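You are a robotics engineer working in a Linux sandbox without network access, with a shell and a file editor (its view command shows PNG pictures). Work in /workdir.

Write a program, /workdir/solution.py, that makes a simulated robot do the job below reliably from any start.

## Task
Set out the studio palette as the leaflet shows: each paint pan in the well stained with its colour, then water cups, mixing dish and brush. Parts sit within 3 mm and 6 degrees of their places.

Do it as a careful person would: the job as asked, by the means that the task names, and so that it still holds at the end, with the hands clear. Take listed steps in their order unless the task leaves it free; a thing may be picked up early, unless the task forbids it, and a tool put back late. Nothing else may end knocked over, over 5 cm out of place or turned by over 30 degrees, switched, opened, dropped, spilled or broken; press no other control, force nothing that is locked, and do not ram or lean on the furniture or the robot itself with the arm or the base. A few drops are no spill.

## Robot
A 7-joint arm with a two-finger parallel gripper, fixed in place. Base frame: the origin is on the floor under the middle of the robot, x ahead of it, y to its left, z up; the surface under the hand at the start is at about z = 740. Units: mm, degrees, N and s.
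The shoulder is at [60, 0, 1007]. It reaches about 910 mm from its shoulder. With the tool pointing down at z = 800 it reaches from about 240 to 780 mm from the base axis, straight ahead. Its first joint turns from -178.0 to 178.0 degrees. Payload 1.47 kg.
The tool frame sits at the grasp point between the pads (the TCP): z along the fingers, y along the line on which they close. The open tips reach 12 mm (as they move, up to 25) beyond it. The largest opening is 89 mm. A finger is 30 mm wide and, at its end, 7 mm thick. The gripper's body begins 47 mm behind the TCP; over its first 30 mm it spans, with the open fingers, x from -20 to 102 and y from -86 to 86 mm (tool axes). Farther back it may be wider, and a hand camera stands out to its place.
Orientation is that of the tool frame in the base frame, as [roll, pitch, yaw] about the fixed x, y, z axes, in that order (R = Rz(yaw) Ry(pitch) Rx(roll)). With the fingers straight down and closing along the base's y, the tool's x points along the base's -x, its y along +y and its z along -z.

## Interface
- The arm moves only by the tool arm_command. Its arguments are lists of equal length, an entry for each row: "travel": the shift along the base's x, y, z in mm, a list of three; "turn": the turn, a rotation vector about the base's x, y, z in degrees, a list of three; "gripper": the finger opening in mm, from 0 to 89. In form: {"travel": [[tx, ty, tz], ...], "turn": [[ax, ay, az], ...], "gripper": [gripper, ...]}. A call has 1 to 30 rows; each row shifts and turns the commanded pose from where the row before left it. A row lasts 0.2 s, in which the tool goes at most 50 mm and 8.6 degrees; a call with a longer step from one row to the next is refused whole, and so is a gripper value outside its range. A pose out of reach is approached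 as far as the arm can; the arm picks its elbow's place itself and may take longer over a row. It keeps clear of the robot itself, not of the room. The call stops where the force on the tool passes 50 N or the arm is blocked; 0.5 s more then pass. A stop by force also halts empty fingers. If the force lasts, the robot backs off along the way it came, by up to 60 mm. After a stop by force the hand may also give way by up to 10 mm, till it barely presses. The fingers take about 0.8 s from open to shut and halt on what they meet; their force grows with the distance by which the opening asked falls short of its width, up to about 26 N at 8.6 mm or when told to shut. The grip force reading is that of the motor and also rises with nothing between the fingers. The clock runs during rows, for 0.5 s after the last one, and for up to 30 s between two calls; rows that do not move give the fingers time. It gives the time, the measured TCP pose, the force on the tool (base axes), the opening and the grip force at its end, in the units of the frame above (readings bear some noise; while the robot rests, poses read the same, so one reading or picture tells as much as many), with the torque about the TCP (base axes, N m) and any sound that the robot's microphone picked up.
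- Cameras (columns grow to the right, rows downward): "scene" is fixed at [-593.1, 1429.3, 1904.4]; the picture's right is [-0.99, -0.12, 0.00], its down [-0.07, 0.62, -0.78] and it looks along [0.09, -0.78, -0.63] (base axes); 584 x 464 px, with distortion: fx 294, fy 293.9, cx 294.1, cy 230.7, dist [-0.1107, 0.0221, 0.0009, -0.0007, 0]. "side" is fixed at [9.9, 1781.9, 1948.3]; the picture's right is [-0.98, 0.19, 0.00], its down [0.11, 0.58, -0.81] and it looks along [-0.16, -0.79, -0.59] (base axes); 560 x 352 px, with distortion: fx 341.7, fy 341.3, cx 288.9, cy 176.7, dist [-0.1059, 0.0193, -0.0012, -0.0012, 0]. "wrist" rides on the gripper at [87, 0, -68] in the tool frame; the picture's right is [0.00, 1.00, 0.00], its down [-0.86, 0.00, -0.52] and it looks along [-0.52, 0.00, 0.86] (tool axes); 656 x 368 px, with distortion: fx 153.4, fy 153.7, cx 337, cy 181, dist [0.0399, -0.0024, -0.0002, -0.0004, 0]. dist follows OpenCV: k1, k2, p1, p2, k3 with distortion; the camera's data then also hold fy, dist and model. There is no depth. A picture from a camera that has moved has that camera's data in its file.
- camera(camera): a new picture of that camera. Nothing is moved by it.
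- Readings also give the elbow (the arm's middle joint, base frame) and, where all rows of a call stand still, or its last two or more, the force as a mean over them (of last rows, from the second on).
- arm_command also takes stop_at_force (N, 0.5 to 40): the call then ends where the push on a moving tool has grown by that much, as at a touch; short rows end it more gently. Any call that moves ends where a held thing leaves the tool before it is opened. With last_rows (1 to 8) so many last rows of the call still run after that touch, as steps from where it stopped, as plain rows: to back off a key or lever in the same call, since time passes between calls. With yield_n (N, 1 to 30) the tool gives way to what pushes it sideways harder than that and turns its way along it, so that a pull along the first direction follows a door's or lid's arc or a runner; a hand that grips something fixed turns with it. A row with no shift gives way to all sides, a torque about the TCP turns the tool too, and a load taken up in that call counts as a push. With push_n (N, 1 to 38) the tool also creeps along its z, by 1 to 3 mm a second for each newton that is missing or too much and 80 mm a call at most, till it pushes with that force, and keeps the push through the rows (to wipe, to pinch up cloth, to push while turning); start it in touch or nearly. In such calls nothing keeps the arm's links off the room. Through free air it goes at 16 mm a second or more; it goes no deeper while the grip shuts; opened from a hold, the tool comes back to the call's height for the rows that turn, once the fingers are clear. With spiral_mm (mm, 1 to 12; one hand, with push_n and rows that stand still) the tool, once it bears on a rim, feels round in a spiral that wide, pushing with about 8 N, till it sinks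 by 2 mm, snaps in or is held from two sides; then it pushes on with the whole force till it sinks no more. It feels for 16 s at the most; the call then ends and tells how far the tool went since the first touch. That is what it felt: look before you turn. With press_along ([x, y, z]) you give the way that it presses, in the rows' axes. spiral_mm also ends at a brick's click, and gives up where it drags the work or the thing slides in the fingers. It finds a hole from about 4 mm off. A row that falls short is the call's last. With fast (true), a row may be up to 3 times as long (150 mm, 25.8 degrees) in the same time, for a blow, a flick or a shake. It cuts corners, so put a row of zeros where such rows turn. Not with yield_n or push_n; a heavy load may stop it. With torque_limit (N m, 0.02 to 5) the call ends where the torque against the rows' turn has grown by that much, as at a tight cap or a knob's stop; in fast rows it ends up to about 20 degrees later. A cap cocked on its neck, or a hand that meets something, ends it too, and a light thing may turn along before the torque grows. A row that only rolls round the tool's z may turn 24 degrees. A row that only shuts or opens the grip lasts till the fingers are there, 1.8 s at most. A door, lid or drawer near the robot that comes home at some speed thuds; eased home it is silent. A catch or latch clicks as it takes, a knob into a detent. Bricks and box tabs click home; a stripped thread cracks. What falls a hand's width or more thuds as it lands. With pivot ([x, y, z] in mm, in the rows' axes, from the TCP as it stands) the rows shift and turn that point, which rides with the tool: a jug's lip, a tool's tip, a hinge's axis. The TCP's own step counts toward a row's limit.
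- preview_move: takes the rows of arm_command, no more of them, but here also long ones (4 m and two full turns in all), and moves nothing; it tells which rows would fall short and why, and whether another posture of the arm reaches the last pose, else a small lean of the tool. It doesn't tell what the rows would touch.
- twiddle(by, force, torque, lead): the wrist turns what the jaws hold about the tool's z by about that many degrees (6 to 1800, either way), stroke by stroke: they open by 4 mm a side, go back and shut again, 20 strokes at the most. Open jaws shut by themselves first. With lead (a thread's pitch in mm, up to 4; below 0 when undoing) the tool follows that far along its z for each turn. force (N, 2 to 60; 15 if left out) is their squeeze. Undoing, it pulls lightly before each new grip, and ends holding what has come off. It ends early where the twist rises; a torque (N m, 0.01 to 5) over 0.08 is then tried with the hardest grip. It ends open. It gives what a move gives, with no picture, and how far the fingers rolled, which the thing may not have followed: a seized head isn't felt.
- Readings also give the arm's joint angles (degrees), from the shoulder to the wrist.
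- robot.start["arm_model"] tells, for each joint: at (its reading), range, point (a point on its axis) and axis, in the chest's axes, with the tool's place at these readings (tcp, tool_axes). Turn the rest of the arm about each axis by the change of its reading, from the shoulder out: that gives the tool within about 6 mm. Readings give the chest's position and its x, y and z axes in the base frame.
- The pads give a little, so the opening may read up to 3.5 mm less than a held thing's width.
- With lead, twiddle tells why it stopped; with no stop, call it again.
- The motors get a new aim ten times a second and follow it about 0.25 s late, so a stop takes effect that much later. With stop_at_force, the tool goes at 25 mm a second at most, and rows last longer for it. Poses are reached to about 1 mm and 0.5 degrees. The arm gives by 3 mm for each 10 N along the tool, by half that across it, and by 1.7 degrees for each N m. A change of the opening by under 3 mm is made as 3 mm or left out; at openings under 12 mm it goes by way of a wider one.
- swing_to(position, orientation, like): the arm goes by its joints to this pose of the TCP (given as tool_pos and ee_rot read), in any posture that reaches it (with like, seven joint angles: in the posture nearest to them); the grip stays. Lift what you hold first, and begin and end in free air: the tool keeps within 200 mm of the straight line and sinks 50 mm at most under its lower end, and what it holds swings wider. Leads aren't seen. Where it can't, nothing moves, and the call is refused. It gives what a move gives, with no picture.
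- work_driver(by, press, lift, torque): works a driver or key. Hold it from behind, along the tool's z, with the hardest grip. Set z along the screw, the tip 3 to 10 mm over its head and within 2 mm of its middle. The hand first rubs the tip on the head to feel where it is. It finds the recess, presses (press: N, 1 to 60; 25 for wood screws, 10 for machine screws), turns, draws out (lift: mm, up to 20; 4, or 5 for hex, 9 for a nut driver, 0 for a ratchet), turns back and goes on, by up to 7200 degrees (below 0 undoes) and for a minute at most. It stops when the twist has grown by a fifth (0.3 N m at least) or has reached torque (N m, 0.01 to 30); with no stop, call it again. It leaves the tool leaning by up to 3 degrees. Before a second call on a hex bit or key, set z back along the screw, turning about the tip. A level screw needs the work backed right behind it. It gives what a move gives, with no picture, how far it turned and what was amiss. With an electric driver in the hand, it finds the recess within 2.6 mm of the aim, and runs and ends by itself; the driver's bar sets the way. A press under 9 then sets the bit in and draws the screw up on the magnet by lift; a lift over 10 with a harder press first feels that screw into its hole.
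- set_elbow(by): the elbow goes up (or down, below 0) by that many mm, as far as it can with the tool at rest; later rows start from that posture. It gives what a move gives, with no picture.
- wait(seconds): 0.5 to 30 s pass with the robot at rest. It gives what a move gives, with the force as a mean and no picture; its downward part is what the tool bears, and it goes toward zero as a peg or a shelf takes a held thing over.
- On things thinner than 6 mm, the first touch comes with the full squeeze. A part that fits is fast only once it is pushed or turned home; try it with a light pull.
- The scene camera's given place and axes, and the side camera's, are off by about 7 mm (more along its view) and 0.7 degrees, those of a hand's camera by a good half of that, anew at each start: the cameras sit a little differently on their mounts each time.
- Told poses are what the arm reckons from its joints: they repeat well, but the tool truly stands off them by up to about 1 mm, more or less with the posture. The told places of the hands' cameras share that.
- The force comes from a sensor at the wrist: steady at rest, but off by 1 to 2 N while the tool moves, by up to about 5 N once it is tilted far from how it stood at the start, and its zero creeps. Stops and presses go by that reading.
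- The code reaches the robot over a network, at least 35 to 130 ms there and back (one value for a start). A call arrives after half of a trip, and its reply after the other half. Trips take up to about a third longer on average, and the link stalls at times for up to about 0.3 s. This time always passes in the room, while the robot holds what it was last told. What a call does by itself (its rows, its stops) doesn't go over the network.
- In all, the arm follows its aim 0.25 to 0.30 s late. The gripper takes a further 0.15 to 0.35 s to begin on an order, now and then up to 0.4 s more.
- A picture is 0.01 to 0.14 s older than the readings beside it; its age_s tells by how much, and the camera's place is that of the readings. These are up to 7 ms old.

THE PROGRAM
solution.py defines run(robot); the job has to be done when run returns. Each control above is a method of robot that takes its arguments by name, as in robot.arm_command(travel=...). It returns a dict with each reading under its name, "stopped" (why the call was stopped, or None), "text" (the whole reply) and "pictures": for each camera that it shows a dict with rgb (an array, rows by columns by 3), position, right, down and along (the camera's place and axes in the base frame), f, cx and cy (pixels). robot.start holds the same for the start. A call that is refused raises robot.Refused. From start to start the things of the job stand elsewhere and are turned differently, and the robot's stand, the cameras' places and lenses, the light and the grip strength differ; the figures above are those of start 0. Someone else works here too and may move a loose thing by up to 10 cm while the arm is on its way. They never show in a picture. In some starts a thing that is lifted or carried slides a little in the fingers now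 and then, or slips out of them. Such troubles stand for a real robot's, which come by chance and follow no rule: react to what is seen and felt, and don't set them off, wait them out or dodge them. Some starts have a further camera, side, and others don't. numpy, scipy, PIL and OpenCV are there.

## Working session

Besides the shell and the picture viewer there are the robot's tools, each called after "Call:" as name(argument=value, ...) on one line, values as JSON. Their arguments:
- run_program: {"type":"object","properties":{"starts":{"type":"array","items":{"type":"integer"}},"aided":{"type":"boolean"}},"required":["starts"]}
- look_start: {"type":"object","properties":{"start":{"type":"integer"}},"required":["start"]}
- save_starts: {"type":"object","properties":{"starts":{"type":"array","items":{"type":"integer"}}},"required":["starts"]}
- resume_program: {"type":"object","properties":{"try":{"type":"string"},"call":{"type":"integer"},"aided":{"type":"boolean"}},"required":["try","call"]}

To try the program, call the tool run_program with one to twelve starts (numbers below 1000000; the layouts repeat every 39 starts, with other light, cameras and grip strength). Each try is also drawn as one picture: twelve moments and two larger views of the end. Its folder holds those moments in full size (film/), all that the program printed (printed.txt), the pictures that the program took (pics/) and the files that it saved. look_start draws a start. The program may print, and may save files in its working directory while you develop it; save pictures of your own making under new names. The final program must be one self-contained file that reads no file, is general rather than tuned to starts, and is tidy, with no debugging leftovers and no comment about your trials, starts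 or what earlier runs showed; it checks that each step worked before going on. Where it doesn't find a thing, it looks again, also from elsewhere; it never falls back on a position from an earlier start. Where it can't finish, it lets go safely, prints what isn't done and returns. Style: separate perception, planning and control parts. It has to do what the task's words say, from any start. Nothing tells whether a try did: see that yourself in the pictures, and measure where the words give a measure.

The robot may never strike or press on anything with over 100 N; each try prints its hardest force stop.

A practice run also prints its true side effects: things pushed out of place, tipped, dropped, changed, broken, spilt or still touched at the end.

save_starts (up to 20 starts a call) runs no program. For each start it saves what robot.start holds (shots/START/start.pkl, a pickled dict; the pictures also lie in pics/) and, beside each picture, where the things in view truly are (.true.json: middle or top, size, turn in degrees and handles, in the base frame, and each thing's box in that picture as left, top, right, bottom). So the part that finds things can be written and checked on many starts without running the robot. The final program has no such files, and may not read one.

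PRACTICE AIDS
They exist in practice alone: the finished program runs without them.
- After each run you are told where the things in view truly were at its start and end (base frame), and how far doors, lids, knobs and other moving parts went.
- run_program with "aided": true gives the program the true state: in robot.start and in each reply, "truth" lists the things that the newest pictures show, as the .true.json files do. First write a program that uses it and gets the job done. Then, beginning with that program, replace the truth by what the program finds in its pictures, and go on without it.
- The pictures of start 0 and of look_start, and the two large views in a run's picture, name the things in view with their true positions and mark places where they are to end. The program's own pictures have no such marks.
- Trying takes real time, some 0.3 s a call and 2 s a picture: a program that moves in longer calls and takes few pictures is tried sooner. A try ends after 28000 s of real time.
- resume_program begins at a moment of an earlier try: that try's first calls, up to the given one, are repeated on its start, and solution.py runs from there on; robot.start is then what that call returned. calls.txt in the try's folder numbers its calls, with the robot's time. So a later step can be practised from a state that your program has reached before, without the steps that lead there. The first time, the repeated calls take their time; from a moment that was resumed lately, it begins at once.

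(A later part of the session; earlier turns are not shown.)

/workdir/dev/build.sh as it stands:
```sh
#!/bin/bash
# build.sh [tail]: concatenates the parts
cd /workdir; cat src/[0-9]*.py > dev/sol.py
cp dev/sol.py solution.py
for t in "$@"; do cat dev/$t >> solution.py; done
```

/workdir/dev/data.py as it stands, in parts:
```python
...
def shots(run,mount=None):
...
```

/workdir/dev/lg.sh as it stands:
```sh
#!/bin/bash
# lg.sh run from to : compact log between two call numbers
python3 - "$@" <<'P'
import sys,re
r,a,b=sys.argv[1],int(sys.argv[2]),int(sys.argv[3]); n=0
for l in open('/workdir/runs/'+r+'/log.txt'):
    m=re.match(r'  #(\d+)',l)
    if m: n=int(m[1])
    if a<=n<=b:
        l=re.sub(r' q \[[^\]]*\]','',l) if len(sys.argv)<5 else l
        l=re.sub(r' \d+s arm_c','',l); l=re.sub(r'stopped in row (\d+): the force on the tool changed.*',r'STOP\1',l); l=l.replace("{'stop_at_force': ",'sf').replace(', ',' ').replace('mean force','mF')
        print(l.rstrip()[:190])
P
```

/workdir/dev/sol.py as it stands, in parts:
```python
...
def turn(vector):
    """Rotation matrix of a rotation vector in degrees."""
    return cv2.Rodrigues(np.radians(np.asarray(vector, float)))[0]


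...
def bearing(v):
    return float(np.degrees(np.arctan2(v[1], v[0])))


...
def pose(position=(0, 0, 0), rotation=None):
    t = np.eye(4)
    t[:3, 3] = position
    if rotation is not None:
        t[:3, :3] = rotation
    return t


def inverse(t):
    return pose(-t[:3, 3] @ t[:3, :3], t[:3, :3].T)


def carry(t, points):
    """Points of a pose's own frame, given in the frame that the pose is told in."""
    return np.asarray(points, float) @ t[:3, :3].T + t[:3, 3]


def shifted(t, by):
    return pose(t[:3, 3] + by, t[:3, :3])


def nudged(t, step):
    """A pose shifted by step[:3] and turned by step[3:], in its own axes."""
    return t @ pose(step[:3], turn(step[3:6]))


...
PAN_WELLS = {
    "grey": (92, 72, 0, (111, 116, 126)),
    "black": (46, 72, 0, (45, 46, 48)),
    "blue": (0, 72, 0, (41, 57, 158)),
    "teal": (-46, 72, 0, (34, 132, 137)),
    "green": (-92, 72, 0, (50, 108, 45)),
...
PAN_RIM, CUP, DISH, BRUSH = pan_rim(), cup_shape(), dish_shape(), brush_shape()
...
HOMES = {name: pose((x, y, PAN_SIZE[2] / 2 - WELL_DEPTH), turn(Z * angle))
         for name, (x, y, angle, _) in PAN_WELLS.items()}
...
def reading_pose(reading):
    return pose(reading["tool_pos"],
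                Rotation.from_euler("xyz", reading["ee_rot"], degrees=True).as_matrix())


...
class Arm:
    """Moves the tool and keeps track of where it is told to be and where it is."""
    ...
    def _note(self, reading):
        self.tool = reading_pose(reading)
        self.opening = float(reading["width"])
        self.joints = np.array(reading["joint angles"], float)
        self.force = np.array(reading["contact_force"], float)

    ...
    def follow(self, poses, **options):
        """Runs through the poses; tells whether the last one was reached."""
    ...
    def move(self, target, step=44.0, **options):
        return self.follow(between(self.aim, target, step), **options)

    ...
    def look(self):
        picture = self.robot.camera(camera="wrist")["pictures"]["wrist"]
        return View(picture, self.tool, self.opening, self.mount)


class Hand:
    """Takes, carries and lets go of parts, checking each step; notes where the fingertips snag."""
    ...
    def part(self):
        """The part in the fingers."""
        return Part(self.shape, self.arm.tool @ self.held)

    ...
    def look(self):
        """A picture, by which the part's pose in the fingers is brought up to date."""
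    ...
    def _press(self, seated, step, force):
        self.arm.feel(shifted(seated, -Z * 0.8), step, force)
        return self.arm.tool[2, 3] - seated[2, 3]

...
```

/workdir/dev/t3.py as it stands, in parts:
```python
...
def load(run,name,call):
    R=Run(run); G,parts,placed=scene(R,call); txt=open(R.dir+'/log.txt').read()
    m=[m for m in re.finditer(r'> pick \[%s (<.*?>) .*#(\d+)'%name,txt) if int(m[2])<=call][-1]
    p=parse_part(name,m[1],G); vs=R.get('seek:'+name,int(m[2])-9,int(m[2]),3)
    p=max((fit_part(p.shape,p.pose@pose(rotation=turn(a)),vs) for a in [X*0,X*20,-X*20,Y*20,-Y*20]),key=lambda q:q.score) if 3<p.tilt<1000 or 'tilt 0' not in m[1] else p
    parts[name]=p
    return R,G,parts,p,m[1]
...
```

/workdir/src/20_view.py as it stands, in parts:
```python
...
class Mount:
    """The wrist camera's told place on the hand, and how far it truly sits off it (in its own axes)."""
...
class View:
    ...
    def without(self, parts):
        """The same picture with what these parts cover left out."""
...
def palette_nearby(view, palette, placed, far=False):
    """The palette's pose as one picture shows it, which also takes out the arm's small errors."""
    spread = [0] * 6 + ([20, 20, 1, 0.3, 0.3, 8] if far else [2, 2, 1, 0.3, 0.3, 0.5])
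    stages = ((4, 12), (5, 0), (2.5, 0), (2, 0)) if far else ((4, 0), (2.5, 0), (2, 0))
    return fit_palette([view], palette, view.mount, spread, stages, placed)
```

```bash
cd /workdir/dev && export OMP_NUM_THREADS=1 && ./lg.sh 022_start168 500 514 | grep -v "off \|shot" | cut -c1-250; echo; ./lg.sh 022_start170 630 643 | grep -v "off \|shot" | cut -c1-250; for r in ../runs/02[12]*; do echo -n "${r##*_}: "; grep "lay_palette" $r/log.txt | tail -1 | sed 's/.*None//'; done
```

```text
  #500 8 sf4} [691.8 365.7 793.9] [179.9 -15.3 15.5] F [0.4 0.2 0.4] w 47.1 0.0
  #501 1  [691.2 366.0 793.8] [179.9 -15.3 15.5] F [0.2 0.2 0.6] w 37.5 27.5 mF: [0.13 0.13 0.35]
  #502 3  [691.3 366.3 813.9] [179.9 -15.2 15.5] F [0.2 0.6 0.1] w 37.5 27.6
<<<< take None [-0.4 0.0 27.2]
<<< pick <plan 1.5 w38+9 tz[0.25 0.07 -0.97] home>
>>> put_home [first cup <plan 1.5 w38+9 tz[0.25 0.07 -0.97] home>] #502 1094s
  #504 15  [534.3 336.4 815.5] [179.9 -15.1 105.3] F [-0.2 -0.3 0.2] w 37.5 28.0
<<<< look V held [-0.2 -0.  -0. ] p0.0 | firm 0.35 slid 0.36 [-0.1 -0.  -0.5] p-0.2
<<<< palette_nearby [[471.1 371.2 764.3] 0.77] [ 0.73  1.09  0.74 -0.01 -0.11 -0.  ]
<<<< lay_palette None [ 0.7  1.1  0.   0.   0.  -0. ]
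  #506 1  [535.3 335.9 815.4] [179.9 -15.1 105.2] F [0.0 0.2 0.2] w 37.5 28.3
  #507 11 sf4} [534.8 336.4 803.3] [179.9 -15.1 105.2] F [-0.4 -0.2 0.9] w 37.5 28.4 STOP11
  #508 1 {'push_n': 6 'spiral_mm': 2.5 'press_along': [0.0 0.0 -1.0]} [532.2 332.5 799.5] [-180.0 -15.5 105.5] F [0.2 0.5 1.5] w 37.2 27.8 mF: [-0.41 0.22 5.91] the tool went since the first
<<<<< jiggle -0.43
<<<< lower -0.43
  #509 1  [532.2 332.5 799.5] [-180.0 -15.5 105.5] F [0.2 -0.1 0.5] w 47.1 0.0 mF: [0.22 0.1 0.55]
  #510 3  [532.3 333.1 811.1] [-180.0 -15.5 105.5] F [0.2 0.4 0.0] w 47.1 0.1
  #511 1  [532.0 332.5 833.0] [-180.0 -15.4 105.5] F [0.2 -0.1 0.1] w 47.1 0.1
<<< put_home None
<<<< palette_nearby [[468.7 368.6 763.6] 0.77] [ 0.16 -3.51 -0.02 -0.09 -0.09 -0.51]
<<<< lay_palette None [ 0.9 -2.4  0.   0.   0.  -0.5]
<<<< sits_right True first cup [<cup [65.1 19.8 10.0] tilt 0 yaw 0 s0.35>] [1.2 0.  0. ]
<<< is_home True
<< bring_home True
<< lay_palette None [ 0.9 -2.4  0.   0.   0.  -0.5]
< set_out None
> set_out [second cup] #512 1132s
<< lay_palette None [ 0.9 -2.4  0.   0.   0.  -0.5]
>> bring_home [second cup] #512 1132s
<<< clear_the_way False
>>> seek [second cup <cup [199.5 -109.2 4.0] tilt 0 yaw 46 s0.54>] #512 1132s
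>>>> look_closely [second cup <cup [199.5 -109.2 4.0] tilt 0 yaw 46 s0.54>] #512 1132s
  #514 6  [527.1 137.1 815.4] [180.0 0.0 67.7] F [0.1 0.2 -0.1] w 88.7 0.0

  #630 1  [586.2 -200.6 786.5] [180.0 -0.1 -14.5] F [-0.1 0.0 1.1] w 37.7 27.6 mF: [-0.07 -0.03 0.93]
  #631 3  [585.9 -200.0 806.9] [180.0 -0.1 -14.5] F [-0.2 -0.1 0.3] w 37.7 27.6
<<<< take None [-0.7 0.0 18.7]
<<< pick <plan 2.2 w38+9 tz[0.0 0.0 -1.0] home>
>>> put_home [first cup <plan 2.2 w38+9 tz[0.0 0.0 -1.0] home>] #631 1333s
  #633 6  [468.9 -84.9 807.6] [179.9 -0.2 15.3] F [0.0 -0.3 0.2] w 37.7 28.1
<<<< look V held [-0.1  0.  -0. ] p0.0 | firm 0.24 slid 0.24 [-0.1 -0.  -0.1] p0.2
<<<< palette_nearby [[445.1 -20.1 763.9] 0.76] [ 0.33  0.2   0.07  0.02 -0.07  0.03]
  #635 1  [470.7 -83.6 807.5] [179.8 -0.2 15.3] F [0.3 0.0 0.2] w 37.7 28.2
  #636 11 sf4} [469.7 -83.9 795.5] [179.9 -0.2 15.3] F [0.1 0.5 0.7] w 37.7 27.6 STOP11
  #637 1 {'push_n': 6 'spiral_mm': 2.5 'press_along': [0.0 0.0 -1.0]} [466.4 -85.5 791.8] [179.9 -0.7 15.2] F [1.1 -0.1 0.3] w 37.7 27.9 mF: [-0.84 -0.03 5.9] the tool went since the first t
<<<<< jiggle -0.77
<<<< lower -0.77
  #638 1  [466.3 -85.5 791.8] [179.9 -0.8 15.2] F [0.5 0.5 0.3] w 46.6 0.1 mF: [0.47 0.11 0.39]
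  #639 3  [466.1 -85.6 803.5] [179.9 -0.8 15.2] F [0.5 -0.2 -0.1] w 46.6 0.1
  #640 1  [466.4 -85.3 826.0] [179.9 -0.8 15.3] F [0.2 0.2 0.5] w 46.6 0.1
<<< put_home None
<<<< palette_nearby [[443.3 -20.2 764.1] 0.79] [ 0.48 -1.65  0.18 -0.04 -0.09 -0.39]
<<<< lay_palette None [ 0.5 -1.6  0.   0.   0.  -0.4]
<<<< sits_right True first cup [<cup [65.6 20.7 10.0] tilt 0 yaw 0 s0.30>] [1.5 0.  0. ]
<<< is_home True
<< bring_home True
<< lay_palette None [ 0.5 -1.6  0.   0.   0.  -0.4]
< set_out None
> set_out [second cup] #641 1359s
<< lay_palette None [ 0.5 -1.6  0.   0.   0.  -0.4]
>> bring_home [second cup] #641 1359s
<<< clear_the_way False
>>> seek [second cup <cup [345.1 150.7 4.0] tilt 0 yaw 91 s0.29>] #641 1359s
>>>> look_closely [second cup <cup [345.1 150.7 4.0] tilt 0 yaw 91 s0.29>] #641 1359s
  #643 7  [578.4 -369.5 814.8] [-179.7 -0.1 15.9] F [0.2 0.0 0.2] w 88.8 0.0
start120:  [-0.2 -0.1  0.   0.   0.  -0.1]
start121:  [1.3 0.3 0.  0.  0.  0. ]
start122:  [-0.5  0.3  0.   0.   0.  -0.1]
start126:  [-0.  -0.1  0.   0.   0.   0.1]
start133:  [0. 0. 0. 0. 0. 0.]
start135:  [0. 0. 0. 0. 0. 0.]
start136:  [0. 0. 0. 0. 0. 0.]
start137:  [0. 0. 0. 0. 0. 0.]
start162:  [-0.3  0.6  0.   0.   0.  -0.1]
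start164:  [0. 0. 0. 0. 0. 0.]
start168:  [ 0.9 -2.4  0.   0.   0.  -0.5]
start170:  [ 0.4 -1.7  0.   0.   0.  -0.3]
start177:  [-0.   0.1  0.   0.   0.   0. ]
start178:  [0. 0. 0. 0. 0. 0.]
start181:  [-0.1  0.1  0.   0.   0.  -0. ]
start193:  [0. 0. 0. 0. 0. 0.]
```

```bash
cd /workdir/dev && grep -h -B2 "spiral_mm" ../runs/019*/log.txt ../runs/02*/log.txt | grep "arm_c" | sed -E 's/ q \[[^]]*\]//; s/ [0-9]+s arm_c//; s/, / /g; s/stopped in row ([0-9]+): the force on the tool changed.*/STOP\1/' | cut -c1-330 | head -60
```

```text
  #459 1  [425.5 307.8 815.6] [180.0 -0.3 119.9] F [-0.8 0.2 0.1] w 37.5 28.0 
  #460 11 {'stop_at_force': 4} [426.3 307.9 802.4] [180.0 -0.2 119.9] F [-0.2 -0.4 -0.1] w 37.5 28.0 STOP11
  #461 1 {'push_n': 6 'spiral_mm': 2.5 'press_along': [0.0 0.0 -1.0]} [426.5 308.8 799.7] [-179.7 0.1 119.0] F [0.4 -1.3 -0.2] w 37.2 27.9 mean force: [-0.98 -0.94 5.72] the tool went since the first touch: [-0.4 0.5 -2.5] stopped in row 1: it sank and bears again or is held from two sides; the commanded pose is now the measured
  #591 1  [497.1 307.3 814.9] [-179.8 -0.2 104.7] F [-0.5 -1.0 0.6] w 37.1 23.2 
  #592 11 {'stop_at_force': 4} [497.3 307.5 803.1] [-179.8 -0.2 104.7] F [-1.0 -1.6 1.1] w 37.1 22.7 STOP11
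  #593 1 {'push_n': 6 'spiral_mm': 2.5 'press_along': [0.0 0.0 -1.0]} [497.4 304.3 800.0] [179.5 -0.1 105.4] F [2.2 3.5 5.8] w 37.1 22.2 mean force: [-1.31 -1.82 6.26] the tool went since the first touch: [-0.3 -3.2 -3.0]
  #614 1  [464.8 271.7 814.2] [-179.9 0.4 74.0] F [-0.4 -1.3 0.7] w 37.1 23.5 
  #615 11 {'stop_at_force': 4} [464.4 272.4 803.3] [180.0 0.4 74.5] F [-0.8 -1.2 1.1] w 37.1 22.8 STOP11
  #616 1 {'push_n': 6 'spiral_mm': 2.5 'press_along': [0.0 0.0 -1.0]} [464.9 272.0 800.3] [-179.2 0.9 75.8] F [-0.5 -1.7 1.4] w 37.1 23.3 mean force: [-1.27 -1.76 6.5] the tool went since the first touch: [0.4 -0.3 -2.8] stopped in row 1: it sank and bears again or is held from two sides; the commanded pose is now the measured o
  #679 1  [497.3 379.8 815.3] [179.9 0.1 119.9] F [-0.2 -0.1 0.6] w 38.0 25.4 
  #680 11 {'stop_at_force': 4} [497.1 379.5 803.4] [179.9 0.1 119.9] F [0.0 -0.2 1.1] w 38.0 24.8 STOP10
  #681 1 {'push_n': 6 'spiral_mm': 2.5 'press_along': [0.0 0.0 -1.0]} [495.1 376.6 800.4] [179.7 -0.1 120.1] F [0.1 -0.4 1.6] w 38.0 24.5 mean force: [-0.02 -0.79 5.99] the tool went since the first touch: [-2.0 -3.1 -2.8] stopped in row 1: it sank and bears again or is held from two sides; the commanded pose is now the measured
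  #578 1  [388.4 410.7 815.5] [-179.9 -15.0 44.8] F [0.4 -0.6 0.5] w 37.2 28.0 
  #579 11 {'stop_at_force': 4} [389.4 410.8 803.7] [-179.9 -15.0 44.8] F [0.6 -0.2 1.5] w 37.2 28.2 STOP11
  #580 1 {'push_n': 6 'spiral_mm': 2.5 'press_along': [0.0 0.0 -1.0]} [389.3 412.8 801.4] [179.5 -15.0 46.0] F [0.5 -0.8 1.3] w 37.2 28.1 mean force: [1.24 -1.26 6.35] the tool went since the first touch: [-0.1 1.9 -2.5] stopped in row 1: it sank and bears again or is held from two sides; the commanded pose is now the measured o
  #537 1  [357.1 309.8 816.4] [-179.8 0.0 75.2] F [-0.4 0.0 -0.4] w 38.0 28.0 
  #538 11 {'stop_at_force': 4} [357.4 310.4 804.2] [-179.8 0.0 75.1] F [-0.4 -0.2 0.3] w 38.0 28.0 STOP11
  #539 1 {'push_n': 6 'spiral_mm': 2.5 'press_along': [0.0 0.0 -1.0]} [357.1 307.1 801.4] [179.9 -0.2 76.0] F [-0.7 -0.6 0.9] w 38.0 28.2 mean force: [-0.72 -0.7 5.19] the tool went since the first touch: [-0.2 -3.4 -2.6] stopped in row 1: it sank and bears again or is held from two sides; the commanded pose is now the measured 
  #326 11 {'stop_at_force': 4} [468.4 149.7 797.0] [-179.8 -0.1 0.0] F [0.0 0.0 0.6] w 38.0 21.1 STOP9
  #327 1 {'push_n': 8 'spiral_mm': 3.5 'press_along': [0.0 0.0 -1.0]} [467.0 152.3 790.0] [180.0 -0.1 0.2] F [-0.5 0.4 1.0] w 38.0 20.5 mean force: [-1.19 -0.22 7.05] the tool went since the first touch: [-2.1 2.1 -6.9] stopped in row 1: it sank and bears again or is held from two sides; the commanded pose is now the measured on
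  #736 11 {'stop_at_force': 4} [420.7 -33.5 803.3] [179.9 -0.1 30.0] F [-0.1 -0.1 0.9] w 37.5 20.8 STOP11
  #737 1 {'push_n': 6 'spiral_mm': 2.5 'press_along': [0.0 0.0 -1.0]} [420.6 -34.4 800.0] [-179.7 -0.3 30.1] F [0.2 0.0 0.6] w 37.3 20.6 mean force: [-0.71 -0.31 6.1] the tool went since the first touch: [0.0 -1.0 -3.5] stopped in row 1: it sank and bears again or is held from two sides; the commanded pose is now the measured on
  #809 1  [356.2 377.9 814.4] [179.8 0.0 120.4] F [0.4 0.4 -1.0] w 37.5 27.8 
  #810 11 {'stop_at_force': 4} [356.0 378.2 802.8] [179.8 0.0 120.4] F [0.2 0.2 -0.8] w 37.5 27.8 STOP11
  #811 1 {'push_n': 6 'spiral_mm': 2.5 'press_along': [0.0 0.0 -1.0]} [355.3 374.7 800.2] [179.8 0.7 121.2] F [-0.3 1.4 2.7] w 37.2 27.9 mean force: [0.13 -1.59 4.54] the tool went since the first touch: [-0.9 -3.7 0.1]
  #601 1  [470.3 -33.1 814.8] [-180.0 -0.1 74.9] F [-0.7 0.1 -0.4] w 38.0 28.0 
  #602 11 {'stop_at_force': 4} [469.8 -33.4 802.9] [-180.0 -0.1 74.9] F [0.0 -0.4 -0.1] w 38.0 27.8 STOP11
  #603 1 {'push_n': 6 'spiral_mm': 2.5 'press_along': [0.0 0.0 -1.0]} [467.3 -33.7 799.6] [179.2 0.1 73.8] F [0.0 -0.8 0.5] w 37.5 27.5 mean force: [-0.44 -0.81 5.32] the tool went since the first touch: [-2.8 0.0 -2.6] stopped in row 1: it sank and bears again or is held from two sides; the commanded pose is now the measured on
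  #506 1  [535.3 335.9 815.4] [179.9 -15.1 105.2] F [0.0 0.2 0.2] w 37.5 28.3 
  #507 11 {'stop_at_force': 4} [534.8 336.4 803.3] [179.9 -15.1 105.2] F [-0.4 -0.2 0.9] w 37.5 28.4 STOP11
  #508 1 {'push_n': 6 'spiral_mm': 2.5 'press_along': [0.0 0.0 -1.0]} [532.2 332.5 799.5] [-180.0 -15.5 105.5] F [0.2 0.5 1.5] w 37.2 27.8 mean force: [-0.41 0.22 5.91] the tool went since the first touch: [-3.0 -3.8 -3.5] stopped in row 1: it sank and bears again or is held from two sides; the commanded pose is now the measured
  #635 1  [470.7 -83.6 807.5] [179.8 -0.2 15.3] F [0.3 0.0 0.2] w 37.7 28.2 
  #636 11 {'stop_at_force': 4} [469.7 -83.9 795.5] [179.9 -0.2 15.3] F [0.1 0.5 0.7] w 37.7 27.6 STOP11
  #637 1 {'push_n': 6 'spiral_mm': 2.5 'press_along': [0.0 0.0 -1.0]} [466.4 -85.5 791.8] [179.9 -0.7 15.2] F [1.1 -0.1 0.3] w 37.7 27.9 mean force: [-0.84 -0.03 5.9] the tool went since the first touch: [-3.6 -1.5 -3.2] stopped in row 1: it sank and bears again or is held from two sides; the commanded pose is now the measured o
  #703 1  [497.5 308.7 814.3] [179.7 -0.1 75.0] F [0.0 -0.2 -0.4] w 37.6 27.6 
  #704 11 {'stop_at_force': 4} [497.1 308.8 802.8] [179.8 -0.1 75.0] F [0.2 -0.4 0.3] w 37.6 27.7 STOP11
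  #705 1 {'push_n': 6 'spiral_mm': 2.5 'press_along': [0.0 0.0 -1.0]} [497.1 305.6 800.7] [179.6 -0.8 76.0] F [-0.1 -0.5 0.4] w 37.6 28.5 mean force: [-0.46 -1.08 5.25] the tool went since the first touch: [-0.6 -3.4 -1.9] stopped in row 1: it sank and bears again or is held from two sides; the commanded pose is now the measured
```

```bash
cd /workdir/dev && sed -n 1,140p ../src/20_view.py | grep -n "class \|def " ; grep -n "def palette_nearby" -A22 ../src/20_view.py; sed -n 503,509p ../runs/022_start168/calls.txt | cut -c1-200; cat > x1.py <<'E'


def run(robot):
    import pickle
    c = pickle.load(open('/workdir/runs/022_start168/cal.pkl', 'rb'))
    d = pickle.load(open('/workdir/runs/022_start168/shots.pkl', 'rb'))
    st = dict(robot.start); s0 = pickle.load(open('/workdir/shots/0/start.pkl', 'rb')) if 'arm_model' not in st else st
    arm = Arm.__new__(Arm); arm.robot = robot; arm.mount = Mount(d, reading_pose(d)); arm.mount.error = c['err']; arm.mount.place = c['place']
    arm.grip = 26.0; arm.load = np.zeros((1, 3)); arm._note(robot.start); arm.aim = arm.tool
    hand = Hand(arm); hand.shape = CUP; hand.width = 38.0
    P = nudged(c['frame'], np.array([0.7, 1.1, 0, 0, 0, 0])); home = HOMES['first cup']; placed = set(PAN_WELLS)
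    hand.held = inverse(arm.tool) @ shifted(P @ home, Z * 15)
    rot = arm.tool[:3, :3]
    def measure(P):
        v = hand.look(); Q, share = palette_nearby(v.without([hand.part()]), P, placed)
        return pose((*Q[:2, 3], P[2, 3]), turn(Z * bearing(Q[:3, 0])))
    P = measure(P)
    for k in range(24):
        S = 'ABCD'[k % 4]; ang = np.radians(60 * (k // 4) + 10)
        seated = pose(arm.tool[:3, 3] + (carry(P, home[:3, 3]) - hand.part().centre), rot); tilt0 = hand.part().tilt
        off = np.array([np.cos(ang), np.sin(ang), 0]) * 1.4; aim = shifted(seated, off)
        arm.move(shifted(aim, Z * 15)); short = hand._press(aim, 1.5, 4); t1 = arm.tool
        if short > 1.7:
            opts = dict(A=dict(push_n=6, spiral_mm=1.0), B=dict(push_n=5, yield_n=1), C=dict(push_n=6), D=dict(push_n=6, spiral_mm=2.5))[S]
            try: arm.follow([arm.aim] * (1 if S in 'AD' else 8), press_along=[0, 0, -1.0], **opts)
            except robot.Refused as e: print(e)
            arm.aim = arm.tool; t2 = arm.tool
            if S == 'D': arm.move(pose((*seated[:2, 3], arm.tool[2, 3]), rot), 1.0)
        else: t2 = t1
        arm.move(shifted(arm.aim, Z * 8), 4); arm.move(shifted(seated, Z * 15))
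        Q = measure(P)
        print(S, 'at', (t1 - seated)[:3, 3].round(1), '->', (t2 - seated)[:3, 3].round(1), 'well moved', (carry(Q, home[:3, 3]) - carry(P, home[:3, 3]))[:2].round(1), 'tilt %.1f %.1f' % (tilt0, hand.part().tilt))
        P = Q
E
cd .. && dev/build.sh x1.py
```

```text
6:class Mount:
9:    def __init__(self, picture, tool):
14:class View:
17:    def __init__(self, picture, tool, opening, mount):
31:    def refresh(self):
37:    def project(self, points, camera=None):
49:    def _unhidden(self):
67:    def without(self, parts):
77:    def above(self, point):
83:    def aligned(self, seen, known):
90:    def shows(self, pixels):
93:    def flattened(self, points):
99:def sample(image, pixels, mode=cv2.INTER_LINEAR):
105:def pick(image, pixels):
112:def level_grid(frame, low, high, z, step):
118:def crossings(view, points, along, toward):
127:def best_peaks(response, offsets):
138:def solve(residuals, start, spread, softness, trust=1.0, rounds=4):
288:def palette_nearby(view, palette, placed, far=False):
289-    """The palette's pose as one picture shows it, which also takes out the arm's small errors."""
290-    spread = [0] * 6 + ([20, 20, 1, 0.3, 0.3, 8] if far else [2, 2, 1, 0.3, 0.3, 0.5])
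291-    stages = ((4, 12), (5, 0), (2.5, 0), (2, 0)) if far else ((4, 0), (2.5, 0), (2, 0))
292-    return fit_palette([view], palette, view.mount, spread, stages, placed)
293-
294-
503 662.4 s preview_move
504 666.0 s arm_command
505 666.1 s camera
506 667.1 s arm_command
507 670.0 s arm_command
508 684.5 s arm_command
509 685.8 s arm_command
```

Call:
resume_program(try="022_start168", call=506)

```text
start 168: the program ran to its end; ended at 975 s after 143 calls; force stops 0; side effects: pal cup1 is still touched; picture: runs/023_start168/film.png
truly, at the start (base frame, mm): green paint pan middle [620.0, 144.0, 759.0], turned -41.0 degrees; teal paint pan middle [567.0, 91.0, 759.0], turned -52.0 degrees; blue paint pan middle [740.0, 175.0, 759.0], turned -170.0 degrees; black paint pan middle [280.0, 318.0, 759.0], turned -6.0 degrees; grey paint pan middle [663.0, 180.0, 759.0], turned 7.0 degrees; brown paint pan middle [232.0, 366.0, 759.0], turned 13.0 degrees; purple paint pan middle [112.0, 568.0, 753.0], turned 123.0 degrees; pink paint pan middle [283.0, 684.0, 759.0], turned 134.0 degrees; red paint pan middle [422.0, 154.0, 756.0], turned -76.0 degrees; orange paint pan middle [789.0, 211.0, 759.0], turned 51.0 degrees; gold paint pan middle [688.0, 81.0, 759.0], turned 6.0 degrees; yellow paint pan middle [232.0, 576.0, 759.0], turned 146.0 degrees; beige paint pan middle [204.0, 623.0, 759.0], turned 178.0 degrees; white paint pan middle [677.0, 256.0, 759.0], turned 41.0 degrees; mixing dish middle [322.0, 598.0, 766.0], turned -41.0 degrees; small water cup middle [535.0, 153.0, 768.0], turned 47.0 degrees
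truly, at the end (base frame, mm): green paint pan middle [457.0, 483.0, 765.0], turned -46.0 degrees; teal paint pan middle [489.0, 450.0, 765.0], turned -46.0 degrees; blue paint pan middle [521.0, 417.0, 765.0], turned 133.0 degrees; black paint pan middle [552.0, 383.0, 765.0], turned 134.0 degrees; grey paint pan middle [584.0, 350.0, 765.0], turned 133.0 degrees; brown paint pan middle [569.0, 294.0, 765.0], turned 43.0 degrees; purple paint pan middle [536.0, 263.0, 765.0], turned 43.0 degrees; pink paint pan middle [480.0, 251.0, 765.0], turned 133.0 degrees; red paint pan middle [448.0, 284.0, 765.0], turned -47.0 degrees; orange paint pan middle [417.0, 317.0, 765.0], turned -46.0 degrees; gold paint pan middle [385.0, 350.0, 765.0], turned -46.0 degrees; yellow paint pan middle [353.0, 384.0, 765.0], turned 134.0 degrees; beige paint pan middle [368.0, 440.0, 765.0], turned 44.0 degrees; white paint pan middle [401.0, 471.0, 765.0], turned 44.0 degrees; mixing dish middle [322.0, 598.0, 766.0], turned -41.0 degrees; small water cup middle [535.0, 153.0, 768.0], turned 47.0 degrees
A at [0.9 0.3 3.9] -> [-0.8 -0.9  0.5] well moved [-0.3  0. ] tilt 0.1 0.4
B at [1.2 0.  3.9] -> [ 1.  -0.1  3.6] well moved [ 0.6 -0.1] tilt 0.4 0.4
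C at [ 0.5 -0.1  3.4] -> [0.6 0.  3.3] well moved [-0.6  0. ] tilt 0.4 0.4
D at [1.  0.2 3.5] -> [-1.5 -1.2  2.4] well moved [-0.3 -0. ] tilt 0.4 0.2
A at [0.3 0.5 3.5] -> [0.8 0.3 3.5] well moved [ 0.2 -0.2] tilt 0.2 0.3
B at [0.1 0.8 3.4] -> [-0.   0.7  3.3] well moved [-0.1  0.1] tilt 0.3 0.4
C at [0.1 0.5 0.8] -> [0.1 0.5 0.8] well moved [0.2 0. ] tilt 0.4 0.5
D at [-0.1  0.9  3.6] -> [-1.4 -1.2  0.5] well moved [-1.3 -0.9] tilt 0.5 1.1
A at [-0.5  0.1  0.5] -> [-0.5  0.1  0.5] well moved [-0.  -0.3] tilt 1.1 0.4
B at [-1.   0.2  0.6] -> [-1.   0.2  0.6] well moved [0.2 0.2] tilt 0.4 0.4
C at [-0.6  0.5  0.6] -> [-0.6  0.5  0.6] well moved [-0.3 -0.1] tilt 0.4 0.4
D at [-0.4  1.3  3.6] -> [-1.1 -2.5  0.7] well moved [-0.9 -1.7] tilt 0.4 0.2
A at [-0.6  0.9  3.5] -> [-0.1  0.7  3.3] well moved [-0.2 -0. ] tilt 0.2 0.2
B at [-1.3 -0.5  3.2] -> [-0.8 -0.5  3. ] well moved [0.3 0.1] tilt 0.2 0.4
C at [-0.5 -0.2  0.4] -> [-0.5 -0.2  0.4] well moved [ 0.  -0.1] tilt 0.4 0.3
D at [-0.9  0.1  0.4] -> [-0.9  0.1  0.4] well moved [-0.3  0.2] tilt 0.3 0.3
A at [-0.6 -0.9  0.6] -> [-0.6 -0.9  0.6] well moved [ 0.1 -0.1] tilt 0.3 0.3
B at [ 0.2 -1.4  3.5] -> [ 0.3 -1.1  3.4] well moved [-0.2  0.1] tilt 0.3 0.1
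C at [-0.4 -1.8  3.6] -> [-0.1 -1.3  3.5] well moved [ 0.  -0.1] tilt 0.1 0.1
D at [-0.1 -1.9  3.6] -> [1.1 0.1 0.6] well moved [ 0.7 -1.4] tilt 0.1 0.3
A at [-0.3 -0.1  2.2] -> [-0.3 -0.2  2.1] well moved [ 0.1 -0.5] tilt 0.3 0.5
B at [-0.1 -0.   2.1] -> [-0.1  0.4  1.9] well moved [-0.2  0.2] tilt 0.5 0.5
C at [0.1 0.2 2.4] -> [0.2 0.2 2.3] well moved [-0.1 -0.4] tilt 0.5 0.5
D at [0.5 0.8 2.4] -> [0.4 1.5 0.4] well moved [-0.2 -1. ] tilt 0.5 0.6
```

```bash
cd /workdir/dev && python3 - <<'E'
s=open('x1.py').read()
i=s.index("    for k in range(24):")
s=s[:i]+'''    last = {}
    class Spy:
        Refused = robot.Refused
        def __getattr__(s, n):
            def f(**k):
                r = getattr(robot, n)(**k); last.update(r); return r
            return f
    arm.robot = Spy()
    for k in range(16):
        ang = np.radians(67.5 * k + 10)
        seated = pose(arm.tool[:3, 3] + (carry(P, home[:3, 3]) - hand.part().centre), rot); tilt0 = hand.part().tilt
        off = np.array([np.cos(ang), np.sin(ang), 0]) * 1.1; aim = shifted(seated, off)
        arm.move(shifted(aim, Z * 15)); T0 = np.array(last['wrist_torque']); F0 = np.array(last['contact_force']); short = hand._press(aim, 1.5, 4); txt = [(arm.tool - seated)[:3, 3].round(1)]
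        if short > 1.7:
            arm.follow([shifted(arm.aim, -Z * 1.5)] * 2, stop_at_force=30); txt.append('T%s F%s' % ((last['wrist_torque'] - T0).round(2)[:2], (last['contact_force'] - F0).round(1)))
        for a in (0, 180, 90, 270, 45, 225, 135, 315):
            if short < 1.7: break
            spot = shifted(aim, turn(Z * a) @ X * 1.0)
            arm.move(shifted(spot, Z * (short + 1.5))); short = hand._press(spot, 1.5, 4); txt.append((arm.tool - seated)[:3, 3].round(1))
        arm.move(shifted(arm.aim, Z * 8), 4); arm.move(shifted(seated, Z * 15))
        Q = measure(P)
        print(*txt, 'moved', (carry(Q, home[:3, 3]) - carry(P, home[:3, 3]))[:2].round(1), 'tilt %.1f' % hand.part().tilt)
        P = Q
'''
open('x2.py','w').write(s)
E
cd .. && dev/build.sh x2.py
```

```text
(no output)
```

Call:
resume_program(try="022_start168", call=506)

```text
start 168: the program ran to its end; ended at 924 s after 215 calls; force stops 0; side effects: pal cup1 is still touched; picture: runs/024_start168/film.png
truly, at the start (base frame, mm): green paint pan middle [620.0, 144.0, 759.0], turned -41.0 degrees; teal paint pan middle [567.0, 91.0, 759.0], turned -52.0 degrees; blue paint pan middle [740.0, 175.0, 759.0], turned -170.0 degrees; black paint pan middle [280.0, 318.0, 759.0], turned -6.0 degrees; grey paint pan middle [663.0, 180.0, 759.0], turned 7.0 degrees; brown paint pan middle [232.0, 366.0, 759.0], turned 13.0 degrees; purple paint pan middle [112.0, 568.0, 753.0], turned 123.0 degrees; pink paint pan middle [283.0, 684.0, 759.0], turned 134.0 degrees; red paint pan middle [422.0, 154.0, 756.0], turned -76.0 degrees; orange paint pan middle [789.0, 211.0, 759.0], turned 51.0 degrees; gold paint pan middle [688.0, 81.0, 759.0], turned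 6.0 degrees; yellow paint pan middle [232.0, 576.0, 759.0], turned 146.0 degrees; beige paint pan middle [204.0, 623.0, 759.0], turned 178.0 degrees; white paint pan middle [677.0, 256.0, 759.0], turned 41.0 degrees; mixing dish middle [322.0, 598.0, 766.0], turned -41.0 degrees; small water cup middle [535.0, 153.0, 768.0], turned 47.0 degrees
truly, at the end (base frame, mm): green paint pan middle [457.0, 487.0, 765.0], turned -45.0 degrees; teal paint pan middle [490.0, 455.0, 765.0], turned -45.0 degrees; blue paint pan middle [522.0, 422.0, 765.0], turned 135.0 degrees; black paint pan middle [554.0, 390.0, 765.0], turned 135.0 degrees; grey paint pan middle [587.0, 357.0, 765.0], turned 135.0 degrees; brown paint pan middle [574.0, 301.0, 765.0], turned 45.0 degrees; purple paint pan middle [540.0, 269.0, 765.0], turned 45.0 degrees; pink paint pan middle [485.0, 256.0, 765.0], turned 135.0 degrees; red paint pan middle [453.0, 288.0, 765.0], turned -45.0 degrees; orange paint pan middle [420.0, 320.0, 765.0], turned -45.0 degrees; gold paint pan middle [387.0, 353.0, 765.0], turned -45.0 degrees; yellow paint pan middle [355.0, 385.0, 765.0], turned 135.0 degrees; beige paint pan middle [368.0, 442.0, 765.0], turned 45.0 degrees; white paint pan middle [401.0, 474.0, 765.0], turned 45.0 degrees; mixing dish middle [322.0, 597.0, 766.0], turned -41.0 degrees; small water cup middle [535.0, 153.0, 768.0], turned 47.0 degrees
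[0.6 0.5 3.8] T[-0.01  0.08] F[-2.1 -2.4  3. ] [1.6 0.5 4.7] [-0.   0.6  0.9] moved [-0.1  0.4] tilt 0.2
[-0.1  0.7  4. ] T[-0.07  0.02] F[-2.5 -2.1  3.1] [1.3 1.4 6. ] [-0.4  1.3  4.4] [-0.3  2.3  5.8] [0.4 0.2 3.9] [0.8 0.9 4.6] [-0.2  1.3  4. ] [-0.4  2.1  4.7] [1.  0.8 5. ] moved [ 0.2 -0. ] tilt 0.2
[-0.6  0.6  0.8] moved [ 0.3 -0.2] tilt 0.2
[-0.8 -0.1  0.8] moved [-0.3 -0.2] tilt 0.2
[ 0.1 -0.1  3.6] T[-0.03  0.03] F[0.  0.2 2.4] [0.8 0.3 3.7] [-0.7 -0.6  0.6] moved [0.1 0.2] tilt 0.2
[0.9 0.  3.8] T[ 0.03 -0.03] F[-0.9 -0.5  2.6] [1.8 0.  5.5] [ 0.7 -0.1  3.6] [0.8 1.  4.7] [ 0.5 -0.3  3.6] [1.7 0.2 5.2] [ 0.2 -0.3  3.5] [0.7 0.  3.8] [1.4 0.1 5. ] moved [0.  0.1] tilt 0.2
[0.6 0.3 3.9] T[-0.04  0.04] F[-2.6 -2.3  3.5] [1.  0.2 4.4] [-0.1  0.7  3.8] [0.5 1.2 5. ] [0.5 0.1 3.8] [0.8 0.3 4.1] [-0.3  0.6  3.9] [-0.8  2.1  5. ] [0.5 0.4 4.1] moved [-0.3 -0.3] tilt 0.2
[0.1 1.  0.9] moved [0.2 0.2] tilt 0.3
[-0.7  0.   0.9] moved [-0.2  0.1] tilt 0.2
[ 0.2 -0.6  3.5] T[ 0.03 -0.02] F[0.4 0.9 2.6] [ 0.8 -0.3  3.7] [-0.2 -0.9  3.2] [0.5 0.1 3.2] [ 0.  -0.5  3.2] [0.9 0.1 3.3] [-0.4 -1.   3.7] [-0.4 -0.3  1.3] moved [0.4 0.1] tilt 0.2
[0.4 0.1 4. ] T[0.04 0.07] F[-2.3  0.7  2.8] [ 1.3 -0.   5.1] [ 0.1 -0.1  3.2] [0.7 0.3 3.7] [ 0.6 -0.   3.3] [ 1.  -0.1  4.6] [-0.1 -0.4  3.3] [ 0.6 -0.   3.8] [ 1.3 -0.2  4.4] moved [-0.  -0.2] tilt 0.3
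[0.8 0.4 3.6] T[-0.04 -0.03] F[-0.9 -0.3  2.9] [1.9 0.5 5.4] [0.3 0.5 3.2] [0.6 1.2 4.8] [0.8 0.4 3.8] [1.4 1.1 5.7] [0.3 0.5 3.3] [-0.   1.7  4.1] [1.2 0.6 4.5] moved [-0.2 -0.4] tilt 0.2
[0.1 1.3 1.3] moved [0.1 0.3] tilt 0.2
[-0.4  0.9  1.4] moved [-0.  -0.1] tilt 0.2
[-0.4 -0.1  3.5] T[-0.02 -0.01] F[-0.6 -0.2  3. ] [0.7 0.7 3.3] [-1.3 -0.1  3.6] [-0.6  0.7  1.1] moved [ 0.1 -0.4] tilt 0.2
[-0.   0.5  3.4] T[0.11 0.03] F[-2.   1.9  2. ] [0.5 0.7 3.5] [-0.4  0.1  3.3] [0.7 1.2 3.3] [-0.4 -0.5  4.5] [0.9 0.4 4.1] [-0.2 -0.9  4.8] [0.6 0.5 3.5] [ 0.3 -0.2  4.6] moved [0.2 0.4] tilt 0.2
```

```bash
cd /workdir; ls src dev runs | head -100; wc -l src/*.py; cat dev/build.sh
```

```text
dev:
ba.py
ba0.npy
base.py
build.sh
c1.pkl
c2.pkl
c3.pkl
data.py
drop.py
e.py
e1.py
e2.py
e3.py
e4.py
ed.py
exp1.py
exp_cup.py
gather.py
lg.sh
log.py
o.txt
o1.txt
o2.txt
show.py
sol.py
sol_019.py
sol_020.py
t1.py
t10.py
t11.py
t12.py
t13.py
t14.py
t15.py
t16.py
t2.py
t20.py
t21.py
t22.py
t23.py
t24.py
t25.py
t26.py
t27.py
t28.py
t29.py
t3.py
t30.py
t31.py
t32.py
t33.py
t34.py
t35.py
t36.py
t37.py
t38.py
t4.py
t40.py
t41.py
t42.py
t43.py
t44.py
t45.py
t46.py
t47.py
t48.py
t49.py
t5.py
t50.py
t51.py
t6.py
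t7.py
t8.py
t9.py
touch.py
trace.py
v1.py
v2.py
v3.py
v4.py
v5.py
v6.py
v7.py
vis.py
x1.py
x2.py

runs:
002_start1
004_start0
005_start0
006_start1
006_start2
006_start4
007_start15
007_start16
007_start19
007_start22
007_start23
    91 src/00_head.py
    87 src/10_shapes.py
   199 src/15_solids.py
   294 src/20_view.py
   148 src/25_ground.py
   468 src/30_parts.py
   142 src/40_kinematics.py
   225 src/50_grips.py
   155 src/60_arm.py
    82 src/65_hand.py
   452 src/70_job.py
  2343 total
#!/bin/bash
# build.sh [tail]: concatenates the parts
cd /workdir; cat src/[0-9]*.py > dev/sol.py
cp dev/sol.py solution.py
for t in "$@"; do cat dev/$t >> solution.py; done
```

```bash
cd /workdir; cat src/65_hand.py
```

```text
class Hand:
    """Takes, carries and lets go of parts, checking each step; notes where the fingertips snag."""

    def __init__(self, arm):
        self.arm = arm
        self.shape = self.held = None
        self.width = OPEN
        self.snags = []

    def part(self):
        """The part in the fingers."""
        return Part(self.shape, self.arm.tool @ self.held)

    def is_holding(self):
        return self.held is not None and abs(self.arm.opening - self.width + 1.5) < 4

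    def check_hold(self):
        if not self.is_holding():
            raise Trouble("the part is not in the fingers")

    def take(self, part, grip, width):
        """From just behind a grip, goes round the part, shuts the fingers and lifts it."""
        arm, tool = self.arm, part.pose @ grip
        arm.move(backed(tool, HOVER - 6))
        if not arm.feel(tool, 2.5, 4, 10):
            self.snags.append(Snag(carry(tool, Z * tip_reach(width)), tool[:3, 1], lowest_point(arm.tool, arm.grip)))
            arm.move(backed(tool, HOVER))
            raise Blocked("the fingers met something")
        seen = inverse(arm.tool) @ part.pose
        arm.set_grip(max(0.0, width - 12))
        self.shape, self.width = part.shape, width
        self.held = pose(seen[:3, 3] * (1, 0, 1) + Y * inverse(grip)[1, 3], inverse(grip)[:3, :3])
        arm.load = carry(self.held, part.shape.skin)
        self.check_hold()
        arm.move(shifted(arm.aim, Z * 20), 10)
        self.check_hold()

    def look(self):
        """A picture, by which the part's pose in the fingers is brought up to date."""
        view, where = self.arm.look(), self.part().pose
        near = view.above(carry(where, Z * self.shape.half[2])) if self.shape.kind == "pan" else view
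        firm = fit_part(self.shape, where, [near], HELD_FAST, (2, 1.5), view.tool)
        slid = fit_part(self.shape, where, [near], SLID, (8, 6, 4, 3, 2, 1.5), view.tool)
        best = slid if slid.score > 1.2 * firm.score + 0.05 else firm
        if best.score > 0.2:
            self.held = inverse(view.tool) @ best.pose
        return view

    def lower(self, seated):
        """Lowers the part to a pose of the hand; gives how far above that it came to bear.

        A part that stops with its bevel in the well's mouth is pushed on gently; a cup would jam, and is eased in.
        """
        short = self._press(seated, 1.5, 4)
        if self.shape is CUP and 1.7 < short < WELL_DEPTH - 0.5:
            return self.jiggle(seated, 6, 2.5)
        return self._press(seated, 0.8, 9) if 2.5 < short < WELL_DEPTH - 0.5 else short

    def _press(self, seated, step, force):
        self.arm.feel(shifted(seated, -Z * 0.8), step, force)
        return self.arm.tool[2, 3] - seated[2, 3]

    def jiggle(self, seated, force=8, width=3.5):
        """Feels round for the well's mouth; gives how far the part then is above its seat."""
        self.arm.follow([self.arm.aim], push_n=force, spiral_mm=width, press_along=[0.0, 0.0, -1.0])
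        self.arm.aim = self.arm.tool
        return self.arm.tool[2, 3] - seated[2, 3]

    def let_go(self, way):
        """Opens the fingers a little and draws back; gives the part as it was left."""
        arm, part = self.arm, self.part()
        arm.set_grip(self.width + SLACK)
        self.held, arm.load = None, np.zeros((1, 3))
        arm.move(shifted(arm.aim, way * 12), 6)
        arm.move(shifted(arm.aim, way * (HOVER - 12)))
        return part


HOVER = 34.0
HELD_FAST, SLID = (0.5, 0, 0.2, 0, 0.3, 0), (1.5, 0.3, 4, 0.5, 3, 0.5)
```

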